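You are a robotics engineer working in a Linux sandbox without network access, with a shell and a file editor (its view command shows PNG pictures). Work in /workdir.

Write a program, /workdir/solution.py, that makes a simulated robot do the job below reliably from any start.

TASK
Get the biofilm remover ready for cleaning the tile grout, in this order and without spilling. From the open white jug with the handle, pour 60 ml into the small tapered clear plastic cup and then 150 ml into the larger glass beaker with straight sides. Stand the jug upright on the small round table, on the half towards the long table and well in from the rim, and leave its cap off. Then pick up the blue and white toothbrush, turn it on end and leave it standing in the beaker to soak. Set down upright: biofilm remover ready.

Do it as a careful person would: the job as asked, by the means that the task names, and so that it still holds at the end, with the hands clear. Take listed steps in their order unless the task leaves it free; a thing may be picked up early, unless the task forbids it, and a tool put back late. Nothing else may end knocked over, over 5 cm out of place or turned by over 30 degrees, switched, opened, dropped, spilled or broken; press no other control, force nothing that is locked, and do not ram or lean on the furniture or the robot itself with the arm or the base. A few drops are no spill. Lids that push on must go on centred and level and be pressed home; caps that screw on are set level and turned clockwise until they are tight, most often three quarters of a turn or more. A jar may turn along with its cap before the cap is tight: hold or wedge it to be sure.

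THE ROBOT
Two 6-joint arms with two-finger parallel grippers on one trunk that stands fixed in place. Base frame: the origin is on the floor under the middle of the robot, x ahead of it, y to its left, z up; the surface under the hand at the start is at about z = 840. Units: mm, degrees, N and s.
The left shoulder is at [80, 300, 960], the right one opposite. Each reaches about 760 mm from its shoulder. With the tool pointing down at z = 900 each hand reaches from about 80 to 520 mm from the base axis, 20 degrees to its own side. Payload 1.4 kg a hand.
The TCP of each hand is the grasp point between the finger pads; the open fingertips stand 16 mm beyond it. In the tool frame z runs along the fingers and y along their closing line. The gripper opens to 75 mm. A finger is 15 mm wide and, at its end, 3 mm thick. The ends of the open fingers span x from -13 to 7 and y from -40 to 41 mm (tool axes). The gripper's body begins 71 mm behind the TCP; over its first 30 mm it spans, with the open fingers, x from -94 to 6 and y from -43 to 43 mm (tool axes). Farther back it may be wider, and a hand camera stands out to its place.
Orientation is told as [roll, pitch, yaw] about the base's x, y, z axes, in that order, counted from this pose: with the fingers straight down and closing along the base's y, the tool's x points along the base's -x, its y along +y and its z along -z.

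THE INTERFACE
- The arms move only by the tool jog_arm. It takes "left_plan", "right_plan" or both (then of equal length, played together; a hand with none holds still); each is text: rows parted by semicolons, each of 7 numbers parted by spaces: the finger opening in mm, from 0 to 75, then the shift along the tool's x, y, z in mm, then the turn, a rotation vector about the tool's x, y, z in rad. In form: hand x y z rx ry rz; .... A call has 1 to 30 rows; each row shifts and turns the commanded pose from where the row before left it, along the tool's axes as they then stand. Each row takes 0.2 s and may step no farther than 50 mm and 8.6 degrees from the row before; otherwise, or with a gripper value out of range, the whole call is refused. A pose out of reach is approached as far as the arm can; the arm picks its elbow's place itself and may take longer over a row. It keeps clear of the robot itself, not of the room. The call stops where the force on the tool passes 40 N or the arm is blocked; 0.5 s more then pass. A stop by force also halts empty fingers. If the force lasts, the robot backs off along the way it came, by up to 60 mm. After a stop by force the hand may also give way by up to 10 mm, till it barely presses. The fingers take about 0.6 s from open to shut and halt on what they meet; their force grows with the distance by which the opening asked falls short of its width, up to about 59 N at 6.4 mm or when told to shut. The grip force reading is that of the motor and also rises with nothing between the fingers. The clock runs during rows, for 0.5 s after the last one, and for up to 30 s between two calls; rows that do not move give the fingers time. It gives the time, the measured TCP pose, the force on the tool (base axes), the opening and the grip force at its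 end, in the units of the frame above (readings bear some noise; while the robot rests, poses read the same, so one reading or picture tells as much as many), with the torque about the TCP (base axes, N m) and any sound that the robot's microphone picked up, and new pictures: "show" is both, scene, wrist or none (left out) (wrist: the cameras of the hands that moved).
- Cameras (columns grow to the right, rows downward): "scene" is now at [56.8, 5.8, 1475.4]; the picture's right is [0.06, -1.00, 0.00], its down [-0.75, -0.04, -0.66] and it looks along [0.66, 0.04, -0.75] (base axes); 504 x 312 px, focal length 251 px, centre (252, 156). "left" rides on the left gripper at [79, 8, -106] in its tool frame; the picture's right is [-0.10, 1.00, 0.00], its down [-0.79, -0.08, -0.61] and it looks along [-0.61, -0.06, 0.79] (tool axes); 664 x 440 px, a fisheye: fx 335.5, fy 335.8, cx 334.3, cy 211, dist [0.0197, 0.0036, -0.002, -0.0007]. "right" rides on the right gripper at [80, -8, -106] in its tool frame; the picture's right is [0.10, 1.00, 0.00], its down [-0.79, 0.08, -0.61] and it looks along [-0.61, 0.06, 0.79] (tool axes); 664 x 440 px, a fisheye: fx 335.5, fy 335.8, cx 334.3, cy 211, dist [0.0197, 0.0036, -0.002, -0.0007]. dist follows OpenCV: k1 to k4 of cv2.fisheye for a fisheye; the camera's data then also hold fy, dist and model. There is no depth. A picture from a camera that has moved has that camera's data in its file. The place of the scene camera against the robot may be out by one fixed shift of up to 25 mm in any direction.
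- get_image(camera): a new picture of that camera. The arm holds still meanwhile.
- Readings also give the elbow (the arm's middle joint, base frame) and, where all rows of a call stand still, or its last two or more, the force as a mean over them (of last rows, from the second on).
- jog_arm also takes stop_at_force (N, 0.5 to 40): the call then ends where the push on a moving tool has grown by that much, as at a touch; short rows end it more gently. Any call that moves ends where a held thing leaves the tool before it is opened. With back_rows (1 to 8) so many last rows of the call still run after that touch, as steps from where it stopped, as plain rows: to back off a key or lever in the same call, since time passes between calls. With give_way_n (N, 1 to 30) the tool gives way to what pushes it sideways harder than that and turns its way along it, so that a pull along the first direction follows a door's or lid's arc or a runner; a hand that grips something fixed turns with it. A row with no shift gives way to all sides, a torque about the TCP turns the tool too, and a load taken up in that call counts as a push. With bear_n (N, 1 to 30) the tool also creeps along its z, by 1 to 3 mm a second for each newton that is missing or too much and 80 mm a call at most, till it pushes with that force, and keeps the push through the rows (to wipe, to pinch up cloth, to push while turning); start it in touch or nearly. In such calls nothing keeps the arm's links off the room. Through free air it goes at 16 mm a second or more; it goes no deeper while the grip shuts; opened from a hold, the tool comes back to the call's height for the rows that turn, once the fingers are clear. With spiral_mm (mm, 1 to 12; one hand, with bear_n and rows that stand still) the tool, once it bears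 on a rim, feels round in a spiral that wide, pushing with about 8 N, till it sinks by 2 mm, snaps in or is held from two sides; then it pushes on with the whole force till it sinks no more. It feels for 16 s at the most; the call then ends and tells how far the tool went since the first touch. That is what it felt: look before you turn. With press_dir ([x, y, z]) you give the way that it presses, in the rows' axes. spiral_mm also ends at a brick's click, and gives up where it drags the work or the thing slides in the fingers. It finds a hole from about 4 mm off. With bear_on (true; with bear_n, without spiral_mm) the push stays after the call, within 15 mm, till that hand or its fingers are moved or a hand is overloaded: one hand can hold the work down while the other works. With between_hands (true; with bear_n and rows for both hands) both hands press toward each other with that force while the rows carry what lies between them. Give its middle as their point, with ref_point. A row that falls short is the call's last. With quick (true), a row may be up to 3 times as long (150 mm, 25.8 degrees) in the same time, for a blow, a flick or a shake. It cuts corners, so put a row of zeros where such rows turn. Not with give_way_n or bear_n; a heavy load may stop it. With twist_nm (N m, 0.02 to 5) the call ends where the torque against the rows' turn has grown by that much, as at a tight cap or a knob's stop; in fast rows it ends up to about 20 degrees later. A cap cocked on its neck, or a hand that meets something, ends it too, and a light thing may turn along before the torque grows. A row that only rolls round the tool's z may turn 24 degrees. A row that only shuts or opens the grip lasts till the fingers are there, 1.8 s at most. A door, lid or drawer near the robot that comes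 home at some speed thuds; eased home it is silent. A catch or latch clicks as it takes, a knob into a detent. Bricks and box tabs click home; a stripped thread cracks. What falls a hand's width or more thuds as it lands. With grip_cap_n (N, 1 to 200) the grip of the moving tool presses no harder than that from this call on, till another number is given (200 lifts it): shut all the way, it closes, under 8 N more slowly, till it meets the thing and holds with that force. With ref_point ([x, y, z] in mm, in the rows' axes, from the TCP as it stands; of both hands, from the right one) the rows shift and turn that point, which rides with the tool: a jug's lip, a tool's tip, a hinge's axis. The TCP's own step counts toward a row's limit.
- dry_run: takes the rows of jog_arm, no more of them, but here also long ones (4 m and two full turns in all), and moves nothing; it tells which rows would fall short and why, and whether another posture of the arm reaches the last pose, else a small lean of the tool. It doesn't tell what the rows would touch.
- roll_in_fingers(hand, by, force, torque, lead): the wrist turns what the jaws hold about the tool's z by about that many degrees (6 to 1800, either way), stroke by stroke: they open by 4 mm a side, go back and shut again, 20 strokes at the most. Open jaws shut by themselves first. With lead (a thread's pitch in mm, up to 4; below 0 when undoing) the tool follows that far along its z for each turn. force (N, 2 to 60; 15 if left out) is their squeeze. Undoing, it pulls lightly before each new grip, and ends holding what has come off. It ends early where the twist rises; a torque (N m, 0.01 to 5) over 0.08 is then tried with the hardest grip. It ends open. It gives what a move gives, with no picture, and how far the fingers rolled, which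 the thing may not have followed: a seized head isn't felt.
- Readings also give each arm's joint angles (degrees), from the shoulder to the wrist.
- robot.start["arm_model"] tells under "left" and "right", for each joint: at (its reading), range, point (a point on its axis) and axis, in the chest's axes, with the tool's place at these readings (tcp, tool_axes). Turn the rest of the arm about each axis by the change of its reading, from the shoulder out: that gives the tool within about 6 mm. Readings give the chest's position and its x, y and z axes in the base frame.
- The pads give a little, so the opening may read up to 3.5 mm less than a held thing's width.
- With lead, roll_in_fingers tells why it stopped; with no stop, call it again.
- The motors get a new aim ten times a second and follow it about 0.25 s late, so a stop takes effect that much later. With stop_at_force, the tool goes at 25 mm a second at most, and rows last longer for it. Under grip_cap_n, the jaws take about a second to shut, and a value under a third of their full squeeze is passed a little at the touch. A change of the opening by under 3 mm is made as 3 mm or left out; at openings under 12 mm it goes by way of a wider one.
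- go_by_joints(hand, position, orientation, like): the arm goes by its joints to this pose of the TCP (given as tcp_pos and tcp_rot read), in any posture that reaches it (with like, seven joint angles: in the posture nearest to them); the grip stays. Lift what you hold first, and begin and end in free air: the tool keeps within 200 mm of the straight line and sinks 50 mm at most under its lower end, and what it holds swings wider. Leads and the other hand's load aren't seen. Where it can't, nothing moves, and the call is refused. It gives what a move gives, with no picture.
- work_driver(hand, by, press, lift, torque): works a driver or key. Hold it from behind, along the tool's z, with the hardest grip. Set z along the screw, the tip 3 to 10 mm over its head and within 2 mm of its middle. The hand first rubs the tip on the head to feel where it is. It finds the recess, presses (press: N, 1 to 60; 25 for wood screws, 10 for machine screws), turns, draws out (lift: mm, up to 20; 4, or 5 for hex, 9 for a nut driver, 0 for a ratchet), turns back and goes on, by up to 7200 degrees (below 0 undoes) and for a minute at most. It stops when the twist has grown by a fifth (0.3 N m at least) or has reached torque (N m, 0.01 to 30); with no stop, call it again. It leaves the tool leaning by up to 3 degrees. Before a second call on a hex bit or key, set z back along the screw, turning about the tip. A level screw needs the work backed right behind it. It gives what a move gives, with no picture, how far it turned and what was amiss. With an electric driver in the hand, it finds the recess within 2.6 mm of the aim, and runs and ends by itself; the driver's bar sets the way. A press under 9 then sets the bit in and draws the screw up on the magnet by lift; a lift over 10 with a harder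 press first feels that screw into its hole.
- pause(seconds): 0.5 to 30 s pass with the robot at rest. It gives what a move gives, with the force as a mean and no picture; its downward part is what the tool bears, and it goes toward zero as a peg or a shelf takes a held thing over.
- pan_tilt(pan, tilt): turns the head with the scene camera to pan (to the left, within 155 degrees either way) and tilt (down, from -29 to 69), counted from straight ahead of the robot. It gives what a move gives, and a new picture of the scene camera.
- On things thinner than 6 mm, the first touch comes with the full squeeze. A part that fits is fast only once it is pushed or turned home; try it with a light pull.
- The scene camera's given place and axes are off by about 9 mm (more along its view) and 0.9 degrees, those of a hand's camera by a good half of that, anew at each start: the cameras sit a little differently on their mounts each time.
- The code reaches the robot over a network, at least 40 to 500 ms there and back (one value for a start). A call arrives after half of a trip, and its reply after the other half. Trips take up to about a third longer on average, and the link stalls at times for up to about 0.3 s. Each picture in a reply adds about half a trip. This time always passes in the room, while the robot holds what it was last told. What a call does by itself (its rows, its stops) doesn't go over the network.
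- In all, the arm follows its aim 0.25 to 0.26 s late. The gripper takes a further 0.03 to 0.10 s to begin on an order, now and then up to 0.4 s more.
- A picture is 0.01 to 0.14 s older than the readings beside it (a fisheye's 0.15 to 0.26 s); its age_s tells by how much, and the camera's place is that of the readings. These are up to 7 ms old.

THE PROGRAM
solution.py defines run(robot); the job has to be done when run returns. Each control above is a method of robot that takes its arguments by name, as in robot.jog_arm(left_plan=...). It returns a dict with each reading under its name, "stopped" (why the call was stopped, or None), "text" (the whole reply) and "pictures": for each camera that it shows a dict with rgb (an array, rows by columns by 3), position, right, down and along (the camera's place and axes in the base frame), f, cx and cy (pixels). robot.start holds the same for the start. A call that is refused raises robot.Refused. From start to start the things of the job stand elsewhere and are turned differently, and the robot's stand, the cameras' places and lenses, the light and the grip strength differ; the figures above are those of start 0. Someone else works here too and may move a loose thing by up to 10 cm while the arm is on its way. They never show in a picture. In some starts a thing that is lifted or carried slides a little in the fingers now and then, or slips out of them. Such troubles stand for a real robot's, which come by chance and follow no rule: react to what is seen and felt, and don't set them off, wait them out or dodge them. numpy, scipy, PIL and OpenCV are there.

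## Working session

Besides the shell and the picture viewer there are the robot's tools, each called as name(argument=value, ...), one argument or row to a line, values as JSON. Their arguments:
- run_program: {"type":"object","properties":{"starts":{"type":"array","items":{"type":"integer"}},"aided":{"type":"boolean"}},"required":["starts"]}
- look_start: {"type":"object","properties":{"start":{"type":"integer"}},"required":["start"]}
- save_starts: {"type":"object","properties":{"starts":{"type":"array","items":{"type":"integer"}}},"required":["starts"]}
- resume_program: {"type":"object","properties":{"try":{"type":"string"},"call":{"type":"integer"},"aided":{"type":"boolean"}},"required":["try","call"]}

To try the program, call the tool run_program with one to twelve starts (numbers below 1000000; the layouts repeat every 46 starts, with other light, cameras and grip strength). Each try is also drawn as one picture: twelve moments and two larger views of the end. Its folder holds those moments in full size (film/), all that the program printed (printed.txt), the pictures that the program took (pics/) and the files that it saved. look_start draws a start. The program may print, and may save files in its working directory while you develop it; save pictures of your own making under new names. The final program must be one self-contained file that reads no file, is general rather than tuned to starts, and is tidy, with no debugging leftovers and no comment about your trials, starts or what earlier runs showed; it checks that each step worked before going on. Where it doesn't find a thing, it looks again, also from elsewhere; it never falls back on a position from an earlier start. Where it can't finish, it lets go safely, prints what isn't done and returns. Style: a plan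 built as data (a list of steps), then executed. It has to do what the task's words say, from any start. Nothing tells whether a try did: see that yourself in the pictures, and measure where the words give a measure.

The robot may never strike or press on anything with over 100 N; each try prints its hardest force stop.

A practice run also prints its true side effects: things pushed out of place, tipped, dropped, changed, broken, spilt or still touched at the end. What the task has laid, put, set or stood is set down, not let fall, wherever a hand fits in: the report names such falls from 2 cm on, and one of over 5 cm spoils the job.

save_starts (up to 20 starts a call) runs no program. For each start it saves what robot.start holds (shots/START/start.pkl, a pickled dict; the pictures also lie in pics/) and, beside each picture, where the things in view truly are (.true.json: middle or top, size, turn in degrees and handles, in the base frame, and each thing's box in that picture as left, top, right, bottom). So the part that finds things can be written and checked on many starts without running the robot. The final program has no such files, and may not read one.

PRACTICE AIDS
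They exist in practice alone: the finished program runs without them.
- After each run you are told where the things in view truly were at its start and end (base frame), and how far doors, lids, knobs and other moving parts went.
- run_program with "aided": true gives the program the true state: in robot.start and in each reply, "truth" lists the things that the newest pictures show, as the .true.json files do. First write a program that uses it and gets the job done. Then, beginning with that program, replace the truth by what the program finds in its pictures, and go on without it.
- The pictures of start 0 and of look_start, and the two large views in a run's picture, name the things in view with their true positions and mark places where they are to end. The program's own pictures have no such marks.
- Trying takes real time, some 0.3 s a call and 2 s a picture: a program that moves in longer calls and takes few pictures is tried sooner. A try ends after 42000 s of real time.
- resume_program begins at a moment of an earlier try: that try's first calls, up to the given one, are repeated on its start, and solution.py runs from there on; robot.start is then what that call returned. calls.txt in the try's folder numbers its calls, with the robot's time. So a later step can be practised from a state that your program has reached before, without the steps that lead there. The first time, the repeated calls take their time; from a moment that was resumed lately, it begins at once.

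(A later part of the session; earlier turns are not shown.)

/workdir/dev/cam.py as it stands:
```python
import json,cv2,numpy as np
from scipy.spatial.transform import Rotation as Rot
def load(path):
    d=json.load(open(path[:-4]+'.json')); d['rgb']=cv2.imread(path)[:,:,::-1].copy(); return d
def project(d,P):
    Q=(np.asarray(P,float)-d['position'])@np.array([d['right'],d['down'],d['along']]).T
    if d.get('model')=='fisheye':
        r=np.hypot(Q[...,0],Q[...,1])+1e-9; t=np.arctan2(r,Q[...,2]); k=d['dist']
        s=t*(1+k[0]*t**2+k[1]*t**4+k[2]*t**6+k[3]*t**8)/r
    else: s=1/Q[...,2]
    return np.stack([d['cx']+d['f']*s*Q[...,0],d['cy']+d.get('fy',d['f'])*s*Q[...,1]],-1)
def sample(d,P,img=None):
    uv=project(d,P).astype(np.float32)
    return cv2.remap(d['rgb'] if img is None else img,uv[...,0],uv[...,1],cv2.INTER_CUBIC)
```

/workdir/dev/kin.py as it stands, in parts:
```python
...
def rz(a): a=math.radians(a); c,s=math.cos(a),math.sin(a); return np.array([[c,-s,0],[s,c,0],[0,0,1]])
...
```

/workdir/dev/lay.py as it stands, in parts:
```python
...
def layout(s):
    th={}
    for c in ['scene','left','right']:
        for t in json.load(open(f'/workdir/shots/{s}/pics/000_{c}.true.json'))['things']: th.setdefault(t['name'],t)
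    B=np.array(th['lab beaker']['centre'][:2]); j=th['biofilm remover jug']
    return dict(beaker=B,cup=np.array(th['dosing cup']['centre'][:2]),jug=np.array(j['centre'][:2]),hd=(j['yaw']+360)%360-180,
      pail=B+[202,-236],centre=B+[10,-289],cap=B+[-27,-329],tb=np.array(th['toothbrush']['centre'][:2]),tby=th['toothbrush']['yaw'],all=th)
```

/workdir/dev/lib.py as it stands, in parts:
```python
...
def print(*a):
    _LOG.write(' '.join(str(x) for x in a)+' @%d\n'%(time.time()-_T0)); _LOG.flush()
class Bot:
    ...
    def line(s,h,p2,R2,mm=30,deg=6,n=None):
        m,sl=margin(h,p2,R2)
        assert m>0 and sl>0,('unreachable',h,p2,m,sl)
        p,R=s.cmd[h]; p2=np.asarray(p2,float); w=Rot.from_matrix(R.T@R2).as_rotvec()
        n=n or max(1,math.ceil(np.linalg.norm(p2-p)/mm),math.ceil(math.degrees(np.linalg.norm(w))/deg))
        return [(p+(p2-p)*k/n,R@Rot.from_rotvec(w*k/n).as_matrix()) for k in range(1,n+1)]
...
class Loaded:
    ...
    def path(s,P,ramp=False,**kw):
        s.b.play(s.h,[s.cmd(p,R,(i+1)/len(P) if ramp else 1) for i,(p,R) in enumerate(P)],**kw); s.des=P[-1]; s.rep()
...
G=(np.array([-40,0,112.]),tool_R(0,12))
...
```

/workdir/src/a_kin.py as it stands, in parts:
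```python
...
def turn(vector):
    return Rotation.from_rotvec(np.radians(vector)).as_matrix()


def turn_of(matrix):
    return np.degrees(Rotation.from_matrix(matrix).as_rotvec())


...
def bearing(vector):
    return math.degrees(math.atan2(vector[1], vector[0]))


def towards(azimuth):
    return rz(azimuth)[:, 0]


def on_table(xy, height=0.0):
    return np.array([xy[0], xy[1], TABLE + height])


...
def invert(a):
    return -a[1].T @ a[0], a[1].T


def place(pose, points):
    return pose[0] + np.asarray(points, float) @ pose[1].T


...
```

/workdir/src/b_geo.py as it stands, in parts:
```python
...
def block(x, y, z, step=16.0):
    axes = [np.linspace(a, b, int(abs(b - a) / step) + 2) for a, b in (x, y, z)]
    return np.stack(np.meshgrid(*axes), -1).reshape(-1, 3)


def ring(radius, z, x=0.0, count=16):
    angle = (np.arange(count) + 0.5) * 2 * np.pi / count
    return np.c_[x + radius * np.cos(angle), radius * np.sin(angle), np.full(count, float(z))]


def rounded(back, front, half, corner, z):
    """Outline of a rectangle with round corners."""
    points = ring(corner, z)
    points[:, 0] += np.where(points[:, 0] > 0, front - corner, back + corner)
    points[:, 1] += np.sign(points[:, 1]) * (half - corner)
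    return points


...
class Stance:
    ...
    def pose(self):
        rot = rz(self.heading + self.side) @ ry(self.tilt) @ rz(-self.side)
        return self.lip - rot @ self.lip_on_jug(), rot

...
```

View /workdir/dev/g.png

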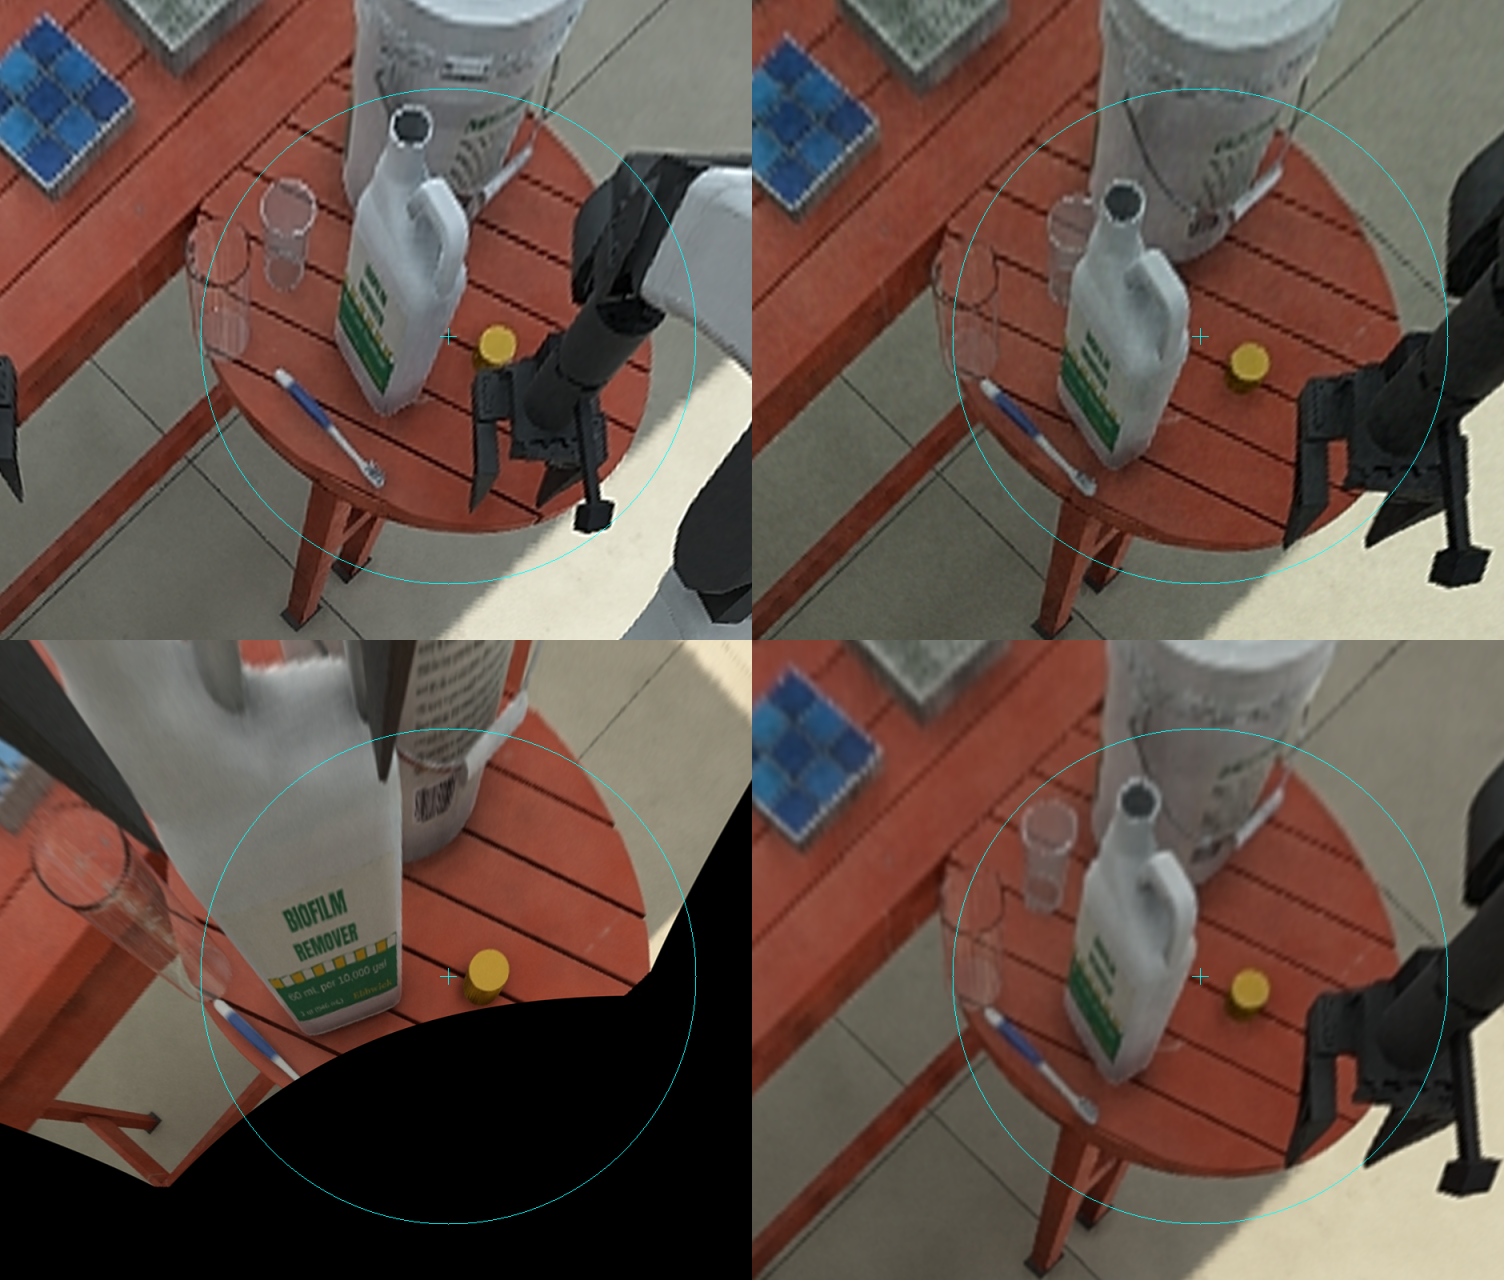

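```bash
cd /workdir; cat > src/c_vis.py <<'E'


# ---------------------------------------------------------------- pictures

PLANK = 61.0


def blur(image, sigma):
    return cv2.GaussianBlur(image, (0, 0), sigma)


def unit(vectors):
    return vectors / (np.linalg.norm(vectors, axis=-1, keepdims=True) + 1e-9)


def lookup(image, uv):
    """Image values at pixel positions of any shape; zero outside the picture."""
    flat = uv.reshape(-1, 2).astype(np.float32)
    rows = np.zeros((-(-len(flat) // 1024) * 1024, 2), np.float32)
    rows[:len(flat)] = flat
    values = cv2.remap(image, rows.reshape(-1, 1024, 2), None, cv2.INTER_LINEAR)
    return values.reshape(len(rows), -1)[:len(flat)].reshape(uv.shape[:-1] + image.shape[2:])


class View:
    """A picture with its camera. `pose` starts as the robot reports it and can be corrected from what is seen."""

    def __init__(self, picture):
        self.rgb = np.asarray(picture['rgb'], np.float32)
        axes = np.array([picture['right'], picture['down'], picture['along']], float).T
        self.pose = self.reported = (np.array(picture['position'], float), Rotation.from_matrix(axes).as_matrix())
        self.focal = np.array([picture['f'], picture.get('fy', picture['f'])])
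        self.centre = np.array([picture['cx'], picture['cy']]) - 0.5
        self.lens = picture.get('dist') if picture.get('model') == 'fisheye' else None
        self.open = np.ones(self.rgb.shape[:2], np.float32)
        self.fields = {}

    def bend(self, angle):
        k, square = self.lens, angle * angle
        return angle * (1 + square * (k[0] + square * (k[1] + square * (k[2] + square * k[3]))))

    def pixels(self, local):
        """Pixel positions of points given in the camera's frame."""
        if self.lens is None:
            scale = 1 / np.maximum(local[..., 2:], 1.0)
        else:
            off = np.hypot(local[..., :1], local[..., 1:2]) + 1e-6
            scale = self.bend(np.minimum(np.arctan2(off, local[..., 2:]), 1.5)) / off
        return self.centre + self.focal * scale * local[..., :2]

    def project(self, points):
        return self.pixels((points - self.pose[0]) @ self.pose[1])

    def rays(self, uv):
        """Directions, in the camera's frame, of pixel positions."""
        flat = (uv - self.centre) / self.focal
        off = np.linalg.norm(flat, axis=-1, keepdims=True) + 1e-9
        angle = np.arctan(off) if self.lens is None else off
        for _ in range(0 if self.lens is None else 3):
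            angle = angle * off / self.bend(angle)
        return np.concatenate([flat / off * np.sin(angle), np.cos(angle)], -1)

    def ground(self, uv, height=0.0):
        """Where the rays through pixels meet a level plane; very far away for those that do not."""
        rays = self.rays(uv) @ self.pose[1].T
        return self.pose[0] + rays * (self.pose[0][2] - TABLE - height) / np.maximum(-rays[..., 2:], 1e-3)

    def field(self, name):
        if name not in self.fields:
            self.fields[name] = getattr(self, 'make_' + name)()
        return self.fields[name]

    def make_red(self):
        r, g, _ = cv2.split(blur(self.rgb, 0.7))
        return np.clip(((r - g) / (r + g + 12) - 0.12) / 0.16, 0, 1)

    def make_light(self):
        return np.log(self.rgb + 14)

    def make_edges(self):
        """Edge strength against the surroundings, with its direction as a doubled angle."""
        smooth = blur(self.field('light'), 0.7)
        gx, gy = (cv2.Scharr(smooth, -1, *order) / 32 for order in ((1, 0), (0, 1)))
        xx, yy, xy = ((a * b).mean(2) for a, b in ((gx, gx), (gy, gy), (gx, gy)))
        level = np.maximum(blur(xx + yy, 2.0) * 1.5, xx + yy) + 0.014 ** 2
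        return np.dstack([xx - yy, 2 * xy]) / level[..., None] * self.open[..., None]

    def edges(self, sigma):
        if sigma not in self.fields:
            self.fields[sigma] = blur(self.field('edges'), sigma) * math.hypot(1.2, sigma) / 1.2
        return self.fields[sigma]

    def cover(self, hand, opening):
        """Blinds the parts of a hand's picture that show its own gripper."""
        side = 1 if hand == 'left' else -1
        axes = np.array([[-0.10 * side, 1.0, 0.0], [-0.79, -0.08 * side, -0.61], [-0.61, -0.06 * side, 0.79]]).T
        inner = opening / 2 - 2
        parts = [block((-94, 10), (-66, 66), (-72, -66), 12)]
        parts += [np.array([[x, way * (inner + y), z] for x, y, z in
                            ((9, 0, 18), (-15, 0, 18), (9, 7, 18), (9, 0, -70), (9, 30, -70), (-94, 0, -70),
                             (-94, 30, -70))]) for way in (-1, 1)]
        for part in parts:
            hull = cv2.convexHull(self.pixels((part - CAMERA_ON_TOOL[hand]) @ axes).astype(np.int32))
            cv2.fillConvexPoly(self.open, hull, 0.0)
        self.open = cv2.erode(self.open, np.ones((5, 5), np.uint8))


def refine(score, start, spread, rounds=8, count=160):
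    """Climbs to the nearest peak of a score that takes many parameter sets at once."""
    random = np.random.default_rng(0)
    middle, shape = np.array(start, float), np.diag(np.square(np.array(spread, float)))
    for _ in range(rounds):
        tries = middle + random.standard_normal((count, len(middle))) @ np.linalg.cholesky(shape).T
        best = tries[np.argsort(-score(tries))[:count // 8]]
        shape = 0.25 * shape + 0.75 * (best - middle).T @ (best - middle) / len(best)
        middle = best.mean(0)
    return middle, float(score(middle[None])[0])


def plank_marks(view):
    """Pixels on the dark gaps between red planks, and pixels a little further along each gap."""
    smooth = blur(view.field('light')[..., 0], 1.1)
    xx, yy, xy = (cv2.Sobel(smooth, -1, *order) / 4 for order in ((2, 0), (0, 2), (1, 1)))
    depth = (xx + yy) / 2 + np.hypot((xx - yy) / 2, xy)
    v, u = np.nonzero((depth > 0.018) & (view.open > 0))
    angle = 0.5 * np.arctan2(2 * xy[v, u], xx[v, u] - yy[v, u])
    uv, across = np.c_[u, v].astype(float), np.c_[np.cos(angle), np.sin(angle)]
    before, here, after = (lookup(depth, uv + k * across) for k in (-1, 0, 1))
    sides = [lookup(view.field('red'), uv + k * across) for k in (-5, 5)]
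    keep = (here > before) & (here >= after) & (np.minimum(*sides) > 0.8)
    uv += across * np.clip(0.5 * (before - after) / (before - 2 * here + after - 1e-9), -1, 1)[:, None]
    return uv[keep], (uv + 2 * across[:, ::-1] * [1, -1])[keep]
E
cat > dev/env.py <<'E'
import sys,glob,time,json,pickle,os; sys.path.insert(0,'/workdir/dev')
exec(''.join(open(f).read() for f in sorted(glob.glob('/workdir/src/[a-f]_*.py'))))
from cam import load; from lay import layout
def V(path,opening=75):
    v=View(load(path))
    for h in ('left','right'):
        if path.endswith(h+'.png'): v.cover(h,opening)
    return v
def bgr(v): return np.clip(v.rgb[:,:,::-1],0,255).astype(np.uint8).copy()
def dots(im,uv,col=(0,255,0),sc=1,r=1):
    for p in np.reshape(uv,(-1,2)):
        if np.abs(p).max()<5000: cv2.circle(im,(int((p[0]+.5)*sc*16),int((p[1]+.5)*sc*16)),int(r*16),col,-1,cv2.LINE_AA,4)
def sheet(ims,nc,path='/workdir/dev/g.png',sc=1):
    h=max(i.shape[0] for i in ims); w=max(i.shape[1] for i in ims)
    ims=[cv2.copyMakeBorder(i,0,h-i.shape[0],0,w-i.shape[1],0) for i in ims]
    while len(ims)%nc: ims.append(ims[0]*0)
    g=np.vstack([np.hstack(ims[i:i+nc]) for i in range(0,len(ims),nc)])
    cv2.imwrite(path,g if sc==1 else cv2.resize(g,None,fx=sc,fy=sc,interpolation=cv2.INTER_AREA))
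np.set_printoptions(precision=1,suppress=True,linewidth=170)
E
python3 - <<'E'
exec(open('/workdir/dev/env.py').read())
res=[]
for s in range(1,60):
    v=V(f'shots/{s}/pics/000_scene.png'); B=layout(s)['beaker']
    a,b=plank_marks(v); P=v.ground(a)[:,:2]-B; k=np.linalg.norm(P-[55,-245],axis=1)<280; P=P[k]
    an=np.radians(np.arange(55,75,.25)); sp=np.arange(55,70,.25)
    S=P@np.array([np.sin(an),-np.cos(an)]); Z=np.exp(2j*np.pi*S[:,:,None]/sp).mean(0)
    i,j=np.unravel_index(np.abs(Z).argmax(),Z.shape)
    # rim: far/right side only (top edge)
    red=v.field('red'); c=np.array([55,-245.]); pts=[]
    for t in np.radians(np.arange(-100,-10,3.)):
        r=np.arange(240,360,1.); Q=np.c_[B[0]+c[0]+r*np.cos(t),B[1]+c[1]+r*np.sin(t),r*0+840]
        x=lookup(red,v.project(Q))
        if x[:15].min()>.8 and x[-15:].max()<.2 and lookup(v.rgb,v.project(Q[-25:])).mean()>90: pts.append(c+(240+x.sum())*np.array([np.cos(t),np.sin(t)]))
    res.append((np.degrees(an[i]),sp[j],abs(Z[i,j]),len(P),pts))
A=np.array([r[:4] for r in res]); print(np.median(A,0).round(2),A.std(0).round(2)); print(A[:,1].mean(),A[:,2].min())
ims=[]
for f in ('shots/5/pics/000_scene.png','runs/019_start28/pics/006_right.png','runs/019_start28/pics/004_right.png','runs/018_start19/pics/019_left.png'):
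    v=V(f); im=bgr(v); im[v.open==0]//=2; im[v.open==0,0]=120; dots(im,plank_marks(v)[0],r=.5); ims.append(im)
sheet(ims,2)
E
```

```text
[ 63.2  69.8   0.5 342. ] [ 2.7  1.1  0.1 93.7]
69.58050847457628 0.25815603715515484
```

View /workdir/dev/g.png

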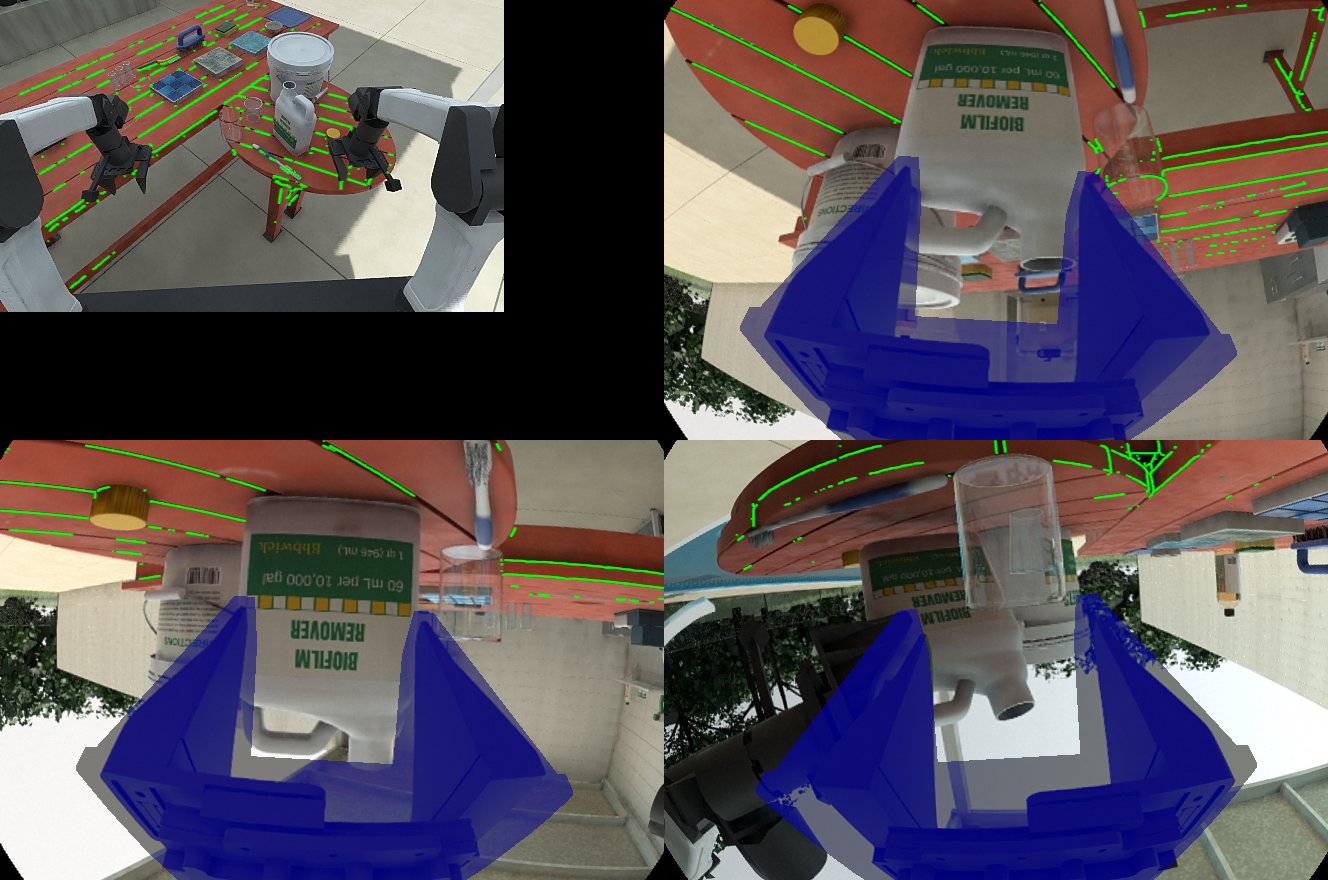

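```bash
cd /workdir; python3 - <<'E'
exec(open('/workdir/dev/env.py').read())
res=[]; acc=0; n=0
Y,X=np.meshgrid(np.arange(200,-620,-1.0),np.arange(480,-320,-1.0))
for s in range(1,60):
    v=V(f'shots/{s}/pics/000_scene.png'); B=layout(s)['beaker']
    a,b=plank_marks(v); P=v.ground(a)[:,:2]-B; k=np.linalg.norm(P-[55,-245],axis=1)<280; P=P[k]
    an=np.radians(np.arange(55,75,.25)); sp=np.arange(60,90,.25)
    S=P@np.array([np.sin(an),-np.cos(an)]); Z=np.exp(2j*np.pi*S[:,:,None]/sp).mean(0)
    i,j=np.unravel_index(np.abs(Z).argmax(),Z.shape)
    res.append((np.degrees(an[i]),sp[j],abs(Z[i,j]),len(P)))
    # align by the yellow cap
    r,g,bl=cv2.split(v.rgb); m=((g-bl)/(g+bl+10)>.3)&((r-g)/(r+g)<.2)&(r>g); vv,uu=np.nonzero(m); G=v.ground(np.c_[uu,vv],14)[:,:2]-B-[-27,-329]; G=G[np.linalg.norm(G,axis=1)<70]
    if len(G)>60:
        o=G.mean(0); im=lookup(v.rgb,v.project(np.stack([X+B[0]+o[0],Y+B[1]+o[1],X*0+840],-1))); acc=acc+im; n+=1
A=np.array(res); print(np.median(A,0).round(2).tolist(),A.std(0).round(2).tolist(),A.mean(0).round(2).tolist(),n)
im=(acc/n)[:,:,::-1].astype(np.uint8).copy()
for y in range(-600,201,100): cv2.line(im,(200-y,0),(200-y,900),(255,255,0)); cv2.putText(im,str(y),(200-y,12),0,.4,(0,0,0))
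for x in range(-300,481,100): cv2.line(im,(0,480-x),(900,480-x),(255,255,0)); cv2.putText(im,str(x),(0,480-x),0,.4,(0,0,0))
cv2.circle(im,(200+243,480-62),300,(0,255,0))
sheet([im],1)
E
```

```text
[64.0, 75.25, 0.66, 342.0] [0.91, 1.8, 0.08, 93.65] [63.92, 75.33, 0.66, 363.44] 35<stdin>:12: RuntimeWarning: invalid value encountered in divide
```

View /workdir/dev/g.png

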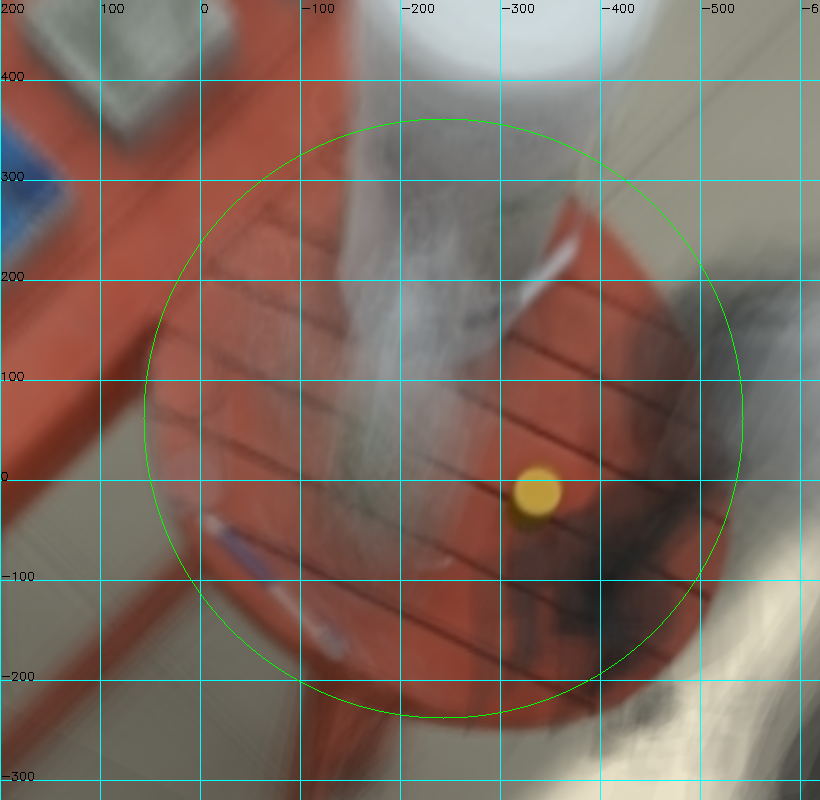

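```bash
cd /workdir
sed -i 's/^PLANK = 61.0/PLANK = 75.3/' src/c_vis.py; cat >> src/c_vis.py <<'E'


def plank_heading(view):
    """Azimuth of the small table's planks, from a camera whose pose is about right."""
    points = view.ground(plank_marks(view)[0])[:, :2]
    points = points[np.linalg.norm(points, axis=1) < 1100]
    azimuths = np.arange(0, 180, 0.25)
    across = points @ np.array([np.sin(np.radians(azimuths)), -np.cos(np.radians(azimuths))])
    strength = [np.abs(np.exp(2j * np.pi * across / (PLANK * k)).sum(0)) for k in np.arange(0.94, 1.07, 0.02)]
    return float(azimuths[np.max(strength, axis=0).argmax()])


def level_by_planks(view, heading, table, doubt):
    """Corrects a camera's turn and height so that the planks lie flat, evenly spaced and along their heading.

    `doubt` is how far, in degrees, the pose may be out. Returns how well the planks tell the pose (0 = not at all).
    """
    marks = [view.rays(uv) @ view.pose[1].T for uv in plank_marks(view)]
    eye, high = view.pose[0], view.pose[0][2] - TABLE
    along, across = towards(heading), towards(heading + 90)
    spots = [ray * high / np.maximum(-ray[:, 2:], 1e-3) for ray in marks]
    keep = ((marks[0][:, 2] < -0.17) & (np.linalg.norm((eye + spots[0])[:, :2] - table, axis=1) < 340)
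            & (np.abs(unit(spots[1] - spots[0]) @ along) > 0.92))
    rays = marks[0][keep]
    if len(rays) < 60:
        return 0.0
    rays = rays[np.linspace(0, len(rays) - 1, min(len(rays), 240)).astype(int)]
    limits = np.array([doubt, doubt, doubt, 3.0 + doubt])

    def phases(sets):
        turned = np.einsum('nij,mj->nmi', turn(sets[:, :3]), rays)
        return (turned @ across) * (high + sets[:, 3:4]) / np.maximum(-turned[..., 2], 0.05) * 2 * np.pi / PLANK

    def score(sets):
        return np.abs(np.exp(1j * phases(sets)).mean(1)) - 0.01 * np.square(sets / limits).sum(1)

    sets = np.random.default_rng(0).standard_normal((2500, 4)) * limits
    best = max((refine(score, start, limits / 3, 6, 80) for start in sets[np.argsort(-score(sets))[:4]]),
               key=lambda found: found[1])[0]
    reach = high / -(rays @ turn(best[:3]).T)[:, 2]
    pixel = np.maximum(reach / view.focal[0] * np.hypot(1, reach / high * np.abs(rays @ across)), 0.5)

    def misses(p):
        return np.angle(np.exp(1j * (phases(p[None])[0] - p[4]))) * PLANK / (2 * np.pi) / pixel

    start = np.r_[best, np.angle(np.exp(1j * phases(best[None])).mean())]
    for scale in (3.0, 1.0):
        start = least_squares(lambda p: np.r_[misses(p), p[:4] / limits * 2], start, loss='cauchy', f_scale=scale).x
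    good = np.abs(misses(start)) < 1.5
    lines = np.round((phases(start[None])[0] - start[4])[good] / (2 * np.pi))
    if good.mean() < 0.5 or np.sum(np.unique(lines, return_counts=True)[1] >= 8) < 3:
        return 0.0
    view.pose = (eye + start[3] * UP, turn(start[:3]) @ view.pose[1])
    return float(good.mean())


# ---------------------------------------------------------------- outlines

def tube(path, radius, step=7.0):
    """Samples (point, direction, radius) along a line of points."""
    path, samples = np.array(path, float), []
    for a, b in zip(path, path[1:]):
        count = max(1, round(np.linalg.norm(b - a) / step))
        samples += [np.r_[a + (b - a) * (k + 0.5) / count, unit(b - a), radius] for k in range(count)]
    return np.array(samples)


def loop(points, step=7.0):
    return tube(np.vstack([points, points[:1]]), 0.0, step)


def flanks(samples, eye):
    """The two edges that a tube shows to an eye, as points, directions and outward normals."""
    normals = unit(np.cross(samples[:, 3:6], samples[:, :3] - eye))
    normals = np.vstack([normals, -normals])
    samples = np.vstack([samples, samples])
    return samples[:, :3] + normals * samples[:, 6:], samples[:, 3:6], normals


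def cone_sides(eye, x, low, high, step=7.0):
    """The two side edges of an upright round thing between two (radius, z)."""
    off = eye[:2] - [x, 0]
    slope = (high[0] - low[0]) / (high[1] - low[1])
    spread = math.degrees(math.acos(np.clip((low[0] + slope * (eye[2] - low[1])) / np.linalg.norm(off), -1, 1)))
    ways = [towards(bearing(off) + side * spread) for side in (-1, 1)]
    return np.vstack([tube([r * way + [x, 0, z] for r, z in (low, high)], 0.0, step) for way in ways])


def facing(samples, eye, middle):
    """Those samples of an anticlockwise level loop that are on the near side."""
    return samples[np.sum(np.cross(samples[:, 3:6], UP) * (eye - samples[:, :3]), axis=1) > 0]


class Vessel:
    """A clear round vessel; its rim and foot both show all round."""

    def __init__(self, foot, rim, height, wall, floor):
        self.foot, self.radius, self.height, self.wall, self.floor = foot, rim, height, wall, floor
        self.rim = loop(ring(rim, height, count=32))
        self.base = loop(ring(foot, 1.0, count=20))

    def outline(self, eye):
        sides = cone_sides(eye, 0, (self.foot, 2), (self.radius - 0.8, self.height - 2), 4.5)
        return np.vstack([self.rim, self.base, sides])[:, :6]

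    def inner(self, z):
        return self.foot + (self.radius - 0.8 - self.foot) * z / self.height - self.wall

    def volume(self, z):
        low, high = self.inner(self.floor), self.inner(z)
        return np.pi * (z - self.floor) * (low * low + low * high + high * high) / 3000


class Pail:
    radius, height = 108.0, 182.0
    lid, base = loop(ring(106, 179, count=48), 14), loop(ring(90, 1, count=40), 14)

    def outline(self, eye):
        top = self.lid if eye[2] > 200 else facing(self.lid, eye, 0)
        return np.vstack([top, facing(self.base, eye, 0), cone_sides(eye, 0, (90, 4), (100, 140), 10)])[:, :6]


class Jug:
    radius, height = 66.0, 196.0
    corners = [(tube([(49.5 * a, 18 * b, 6), (49.5 * a, 18 * b, 132)], 14), a, b) for a in (-1, 1) for b in (-1, 1)]
    base = loop(rounded(-62.5, 62.5, 31, 13, 1.0))
    mouth = np.vstack([loop(ring(NECK_RADIUS - 1, 196, NECK[0], 20))])
    handle = tube([(6, 0, 168), (-2, 0, 180), (-8, 0, 183), (-40, 0, 183), (-50, 0, 177), (-52, 0, 158)], 7.5, 6)

    def outline(self, eye):
        parts = [facing(self.base, eye, 0)[:, :6], np.hstack(flanks(self.handle, eye)[:2]),
                 (self.mouth if eye[2] > 200 else facing(self.mouth, eye, 0))[:, :6],
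                 cone_sides(eye, NECK[0], (NECK_RADIUS, 173), (NECK_RADIUS, 195), 4.5)[:, :6]]
        for samples, a, b in self.corners:
            points, ways, normals = flanks(samples, eye)
            parts.append(np.hstack([points, ways])[(normals[:, 0] * a >= 0) & (normals[:, 1] * b > 0)])
        return np.vstack(parts)


CUP, BEAKER, PAIL, JUG = Vessel(22.0, 29.5, 68.0, 0.8, 1.5), Vessel(34.5, 35.5, 95.0, 1.5, 2.0), Pail(), Jug()


def edge_score(view, points, ways, sigma):
    """How well outlines (sets x samples x 3, in the camera's frame) lie on the picture's edges."""
    uv = view.pixels(points)
    step = unit(view.pixels(points + ways) - uv)
    edges = lookup(view.edges(sigma), uv)
    return (edges[..., 0] * (step[..., 1] ** 2 - step[..., 0] ** 2) - edges[..., 1] * 2 * step[..., 0] * step[..., 1])
E
python3 - <<'E'
exec(open('/workdir/dev/env.py').read())
print([round(plank_heading(V(f'shots/{s}/pics/000_scene.png')),1) for s in range(1,30)])
L=layout(28); ims=[]
for f in ('003_scene','004_right','005_right','006_right','008_right','012_left'):
    v=V(f'runs/019_start28/pics/{f}.png'); t=time.time(); q=level_by_planks(v,64,L['beaker']+[72,-228],3.0 if 'scene' not in f else 1)
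    print(f,round(q,2),turn_of(v.pose[1]@v.reported[1].T),v.pose[0]-v.reported[0],round(time.time()-t,2))
    im=bgr(v)
    for m,xy,h in ((JUG,L['jug'],L['hd']),(CUP,L['cup'],0),(BEAKER,L['beaker'],0),(PAIL,L['pail'],0)):
        P=(on_table(xy),rz(h)); o=m.outline(place(invert(P),v.pose[0])); dots(im,v.project(place(P,o[:,:3])),r=.8)
    ims.append(im[::-1,::-1] if 'scene' not in f else im)
sheet(ims,3,sc=.95)
E
```

```text
[149.8, 63.5, 62.8, 137.0, 63.2, 62.5, 149.5, 136.0, 66.0, 62.8, 63.5, 65.5, 150.0, 135.0, 63.2, 135.5, 64.0, 65.0, 62.8, 64.0, 62.8, 63.5, 64.2, 148.2, 63.8, 150.2, 62.2, 64.5, 65.2]
003_scene 0.89 [-0.7 -0.6  0.1] [0.  0.  0.2] 0.19
004_right 0.98 [ 0.7  3.9 -1.4] [0.  0.  0.5] 0.19
005_right 1.0 [ 0.9  2.7 -0.7] [0.  0.  1.2] 0.19
006_right 0.96 [ 0.5  3.  -1.4] [0.  0.  9.3] 0.19
008_right 0.82 [ 1.7  4.9 -1.2] [0.  0.  4.7] 0.19
012_left 0.98 [-1.4 -3.2 -0.1] [0. 0. 1.] 0.13
```

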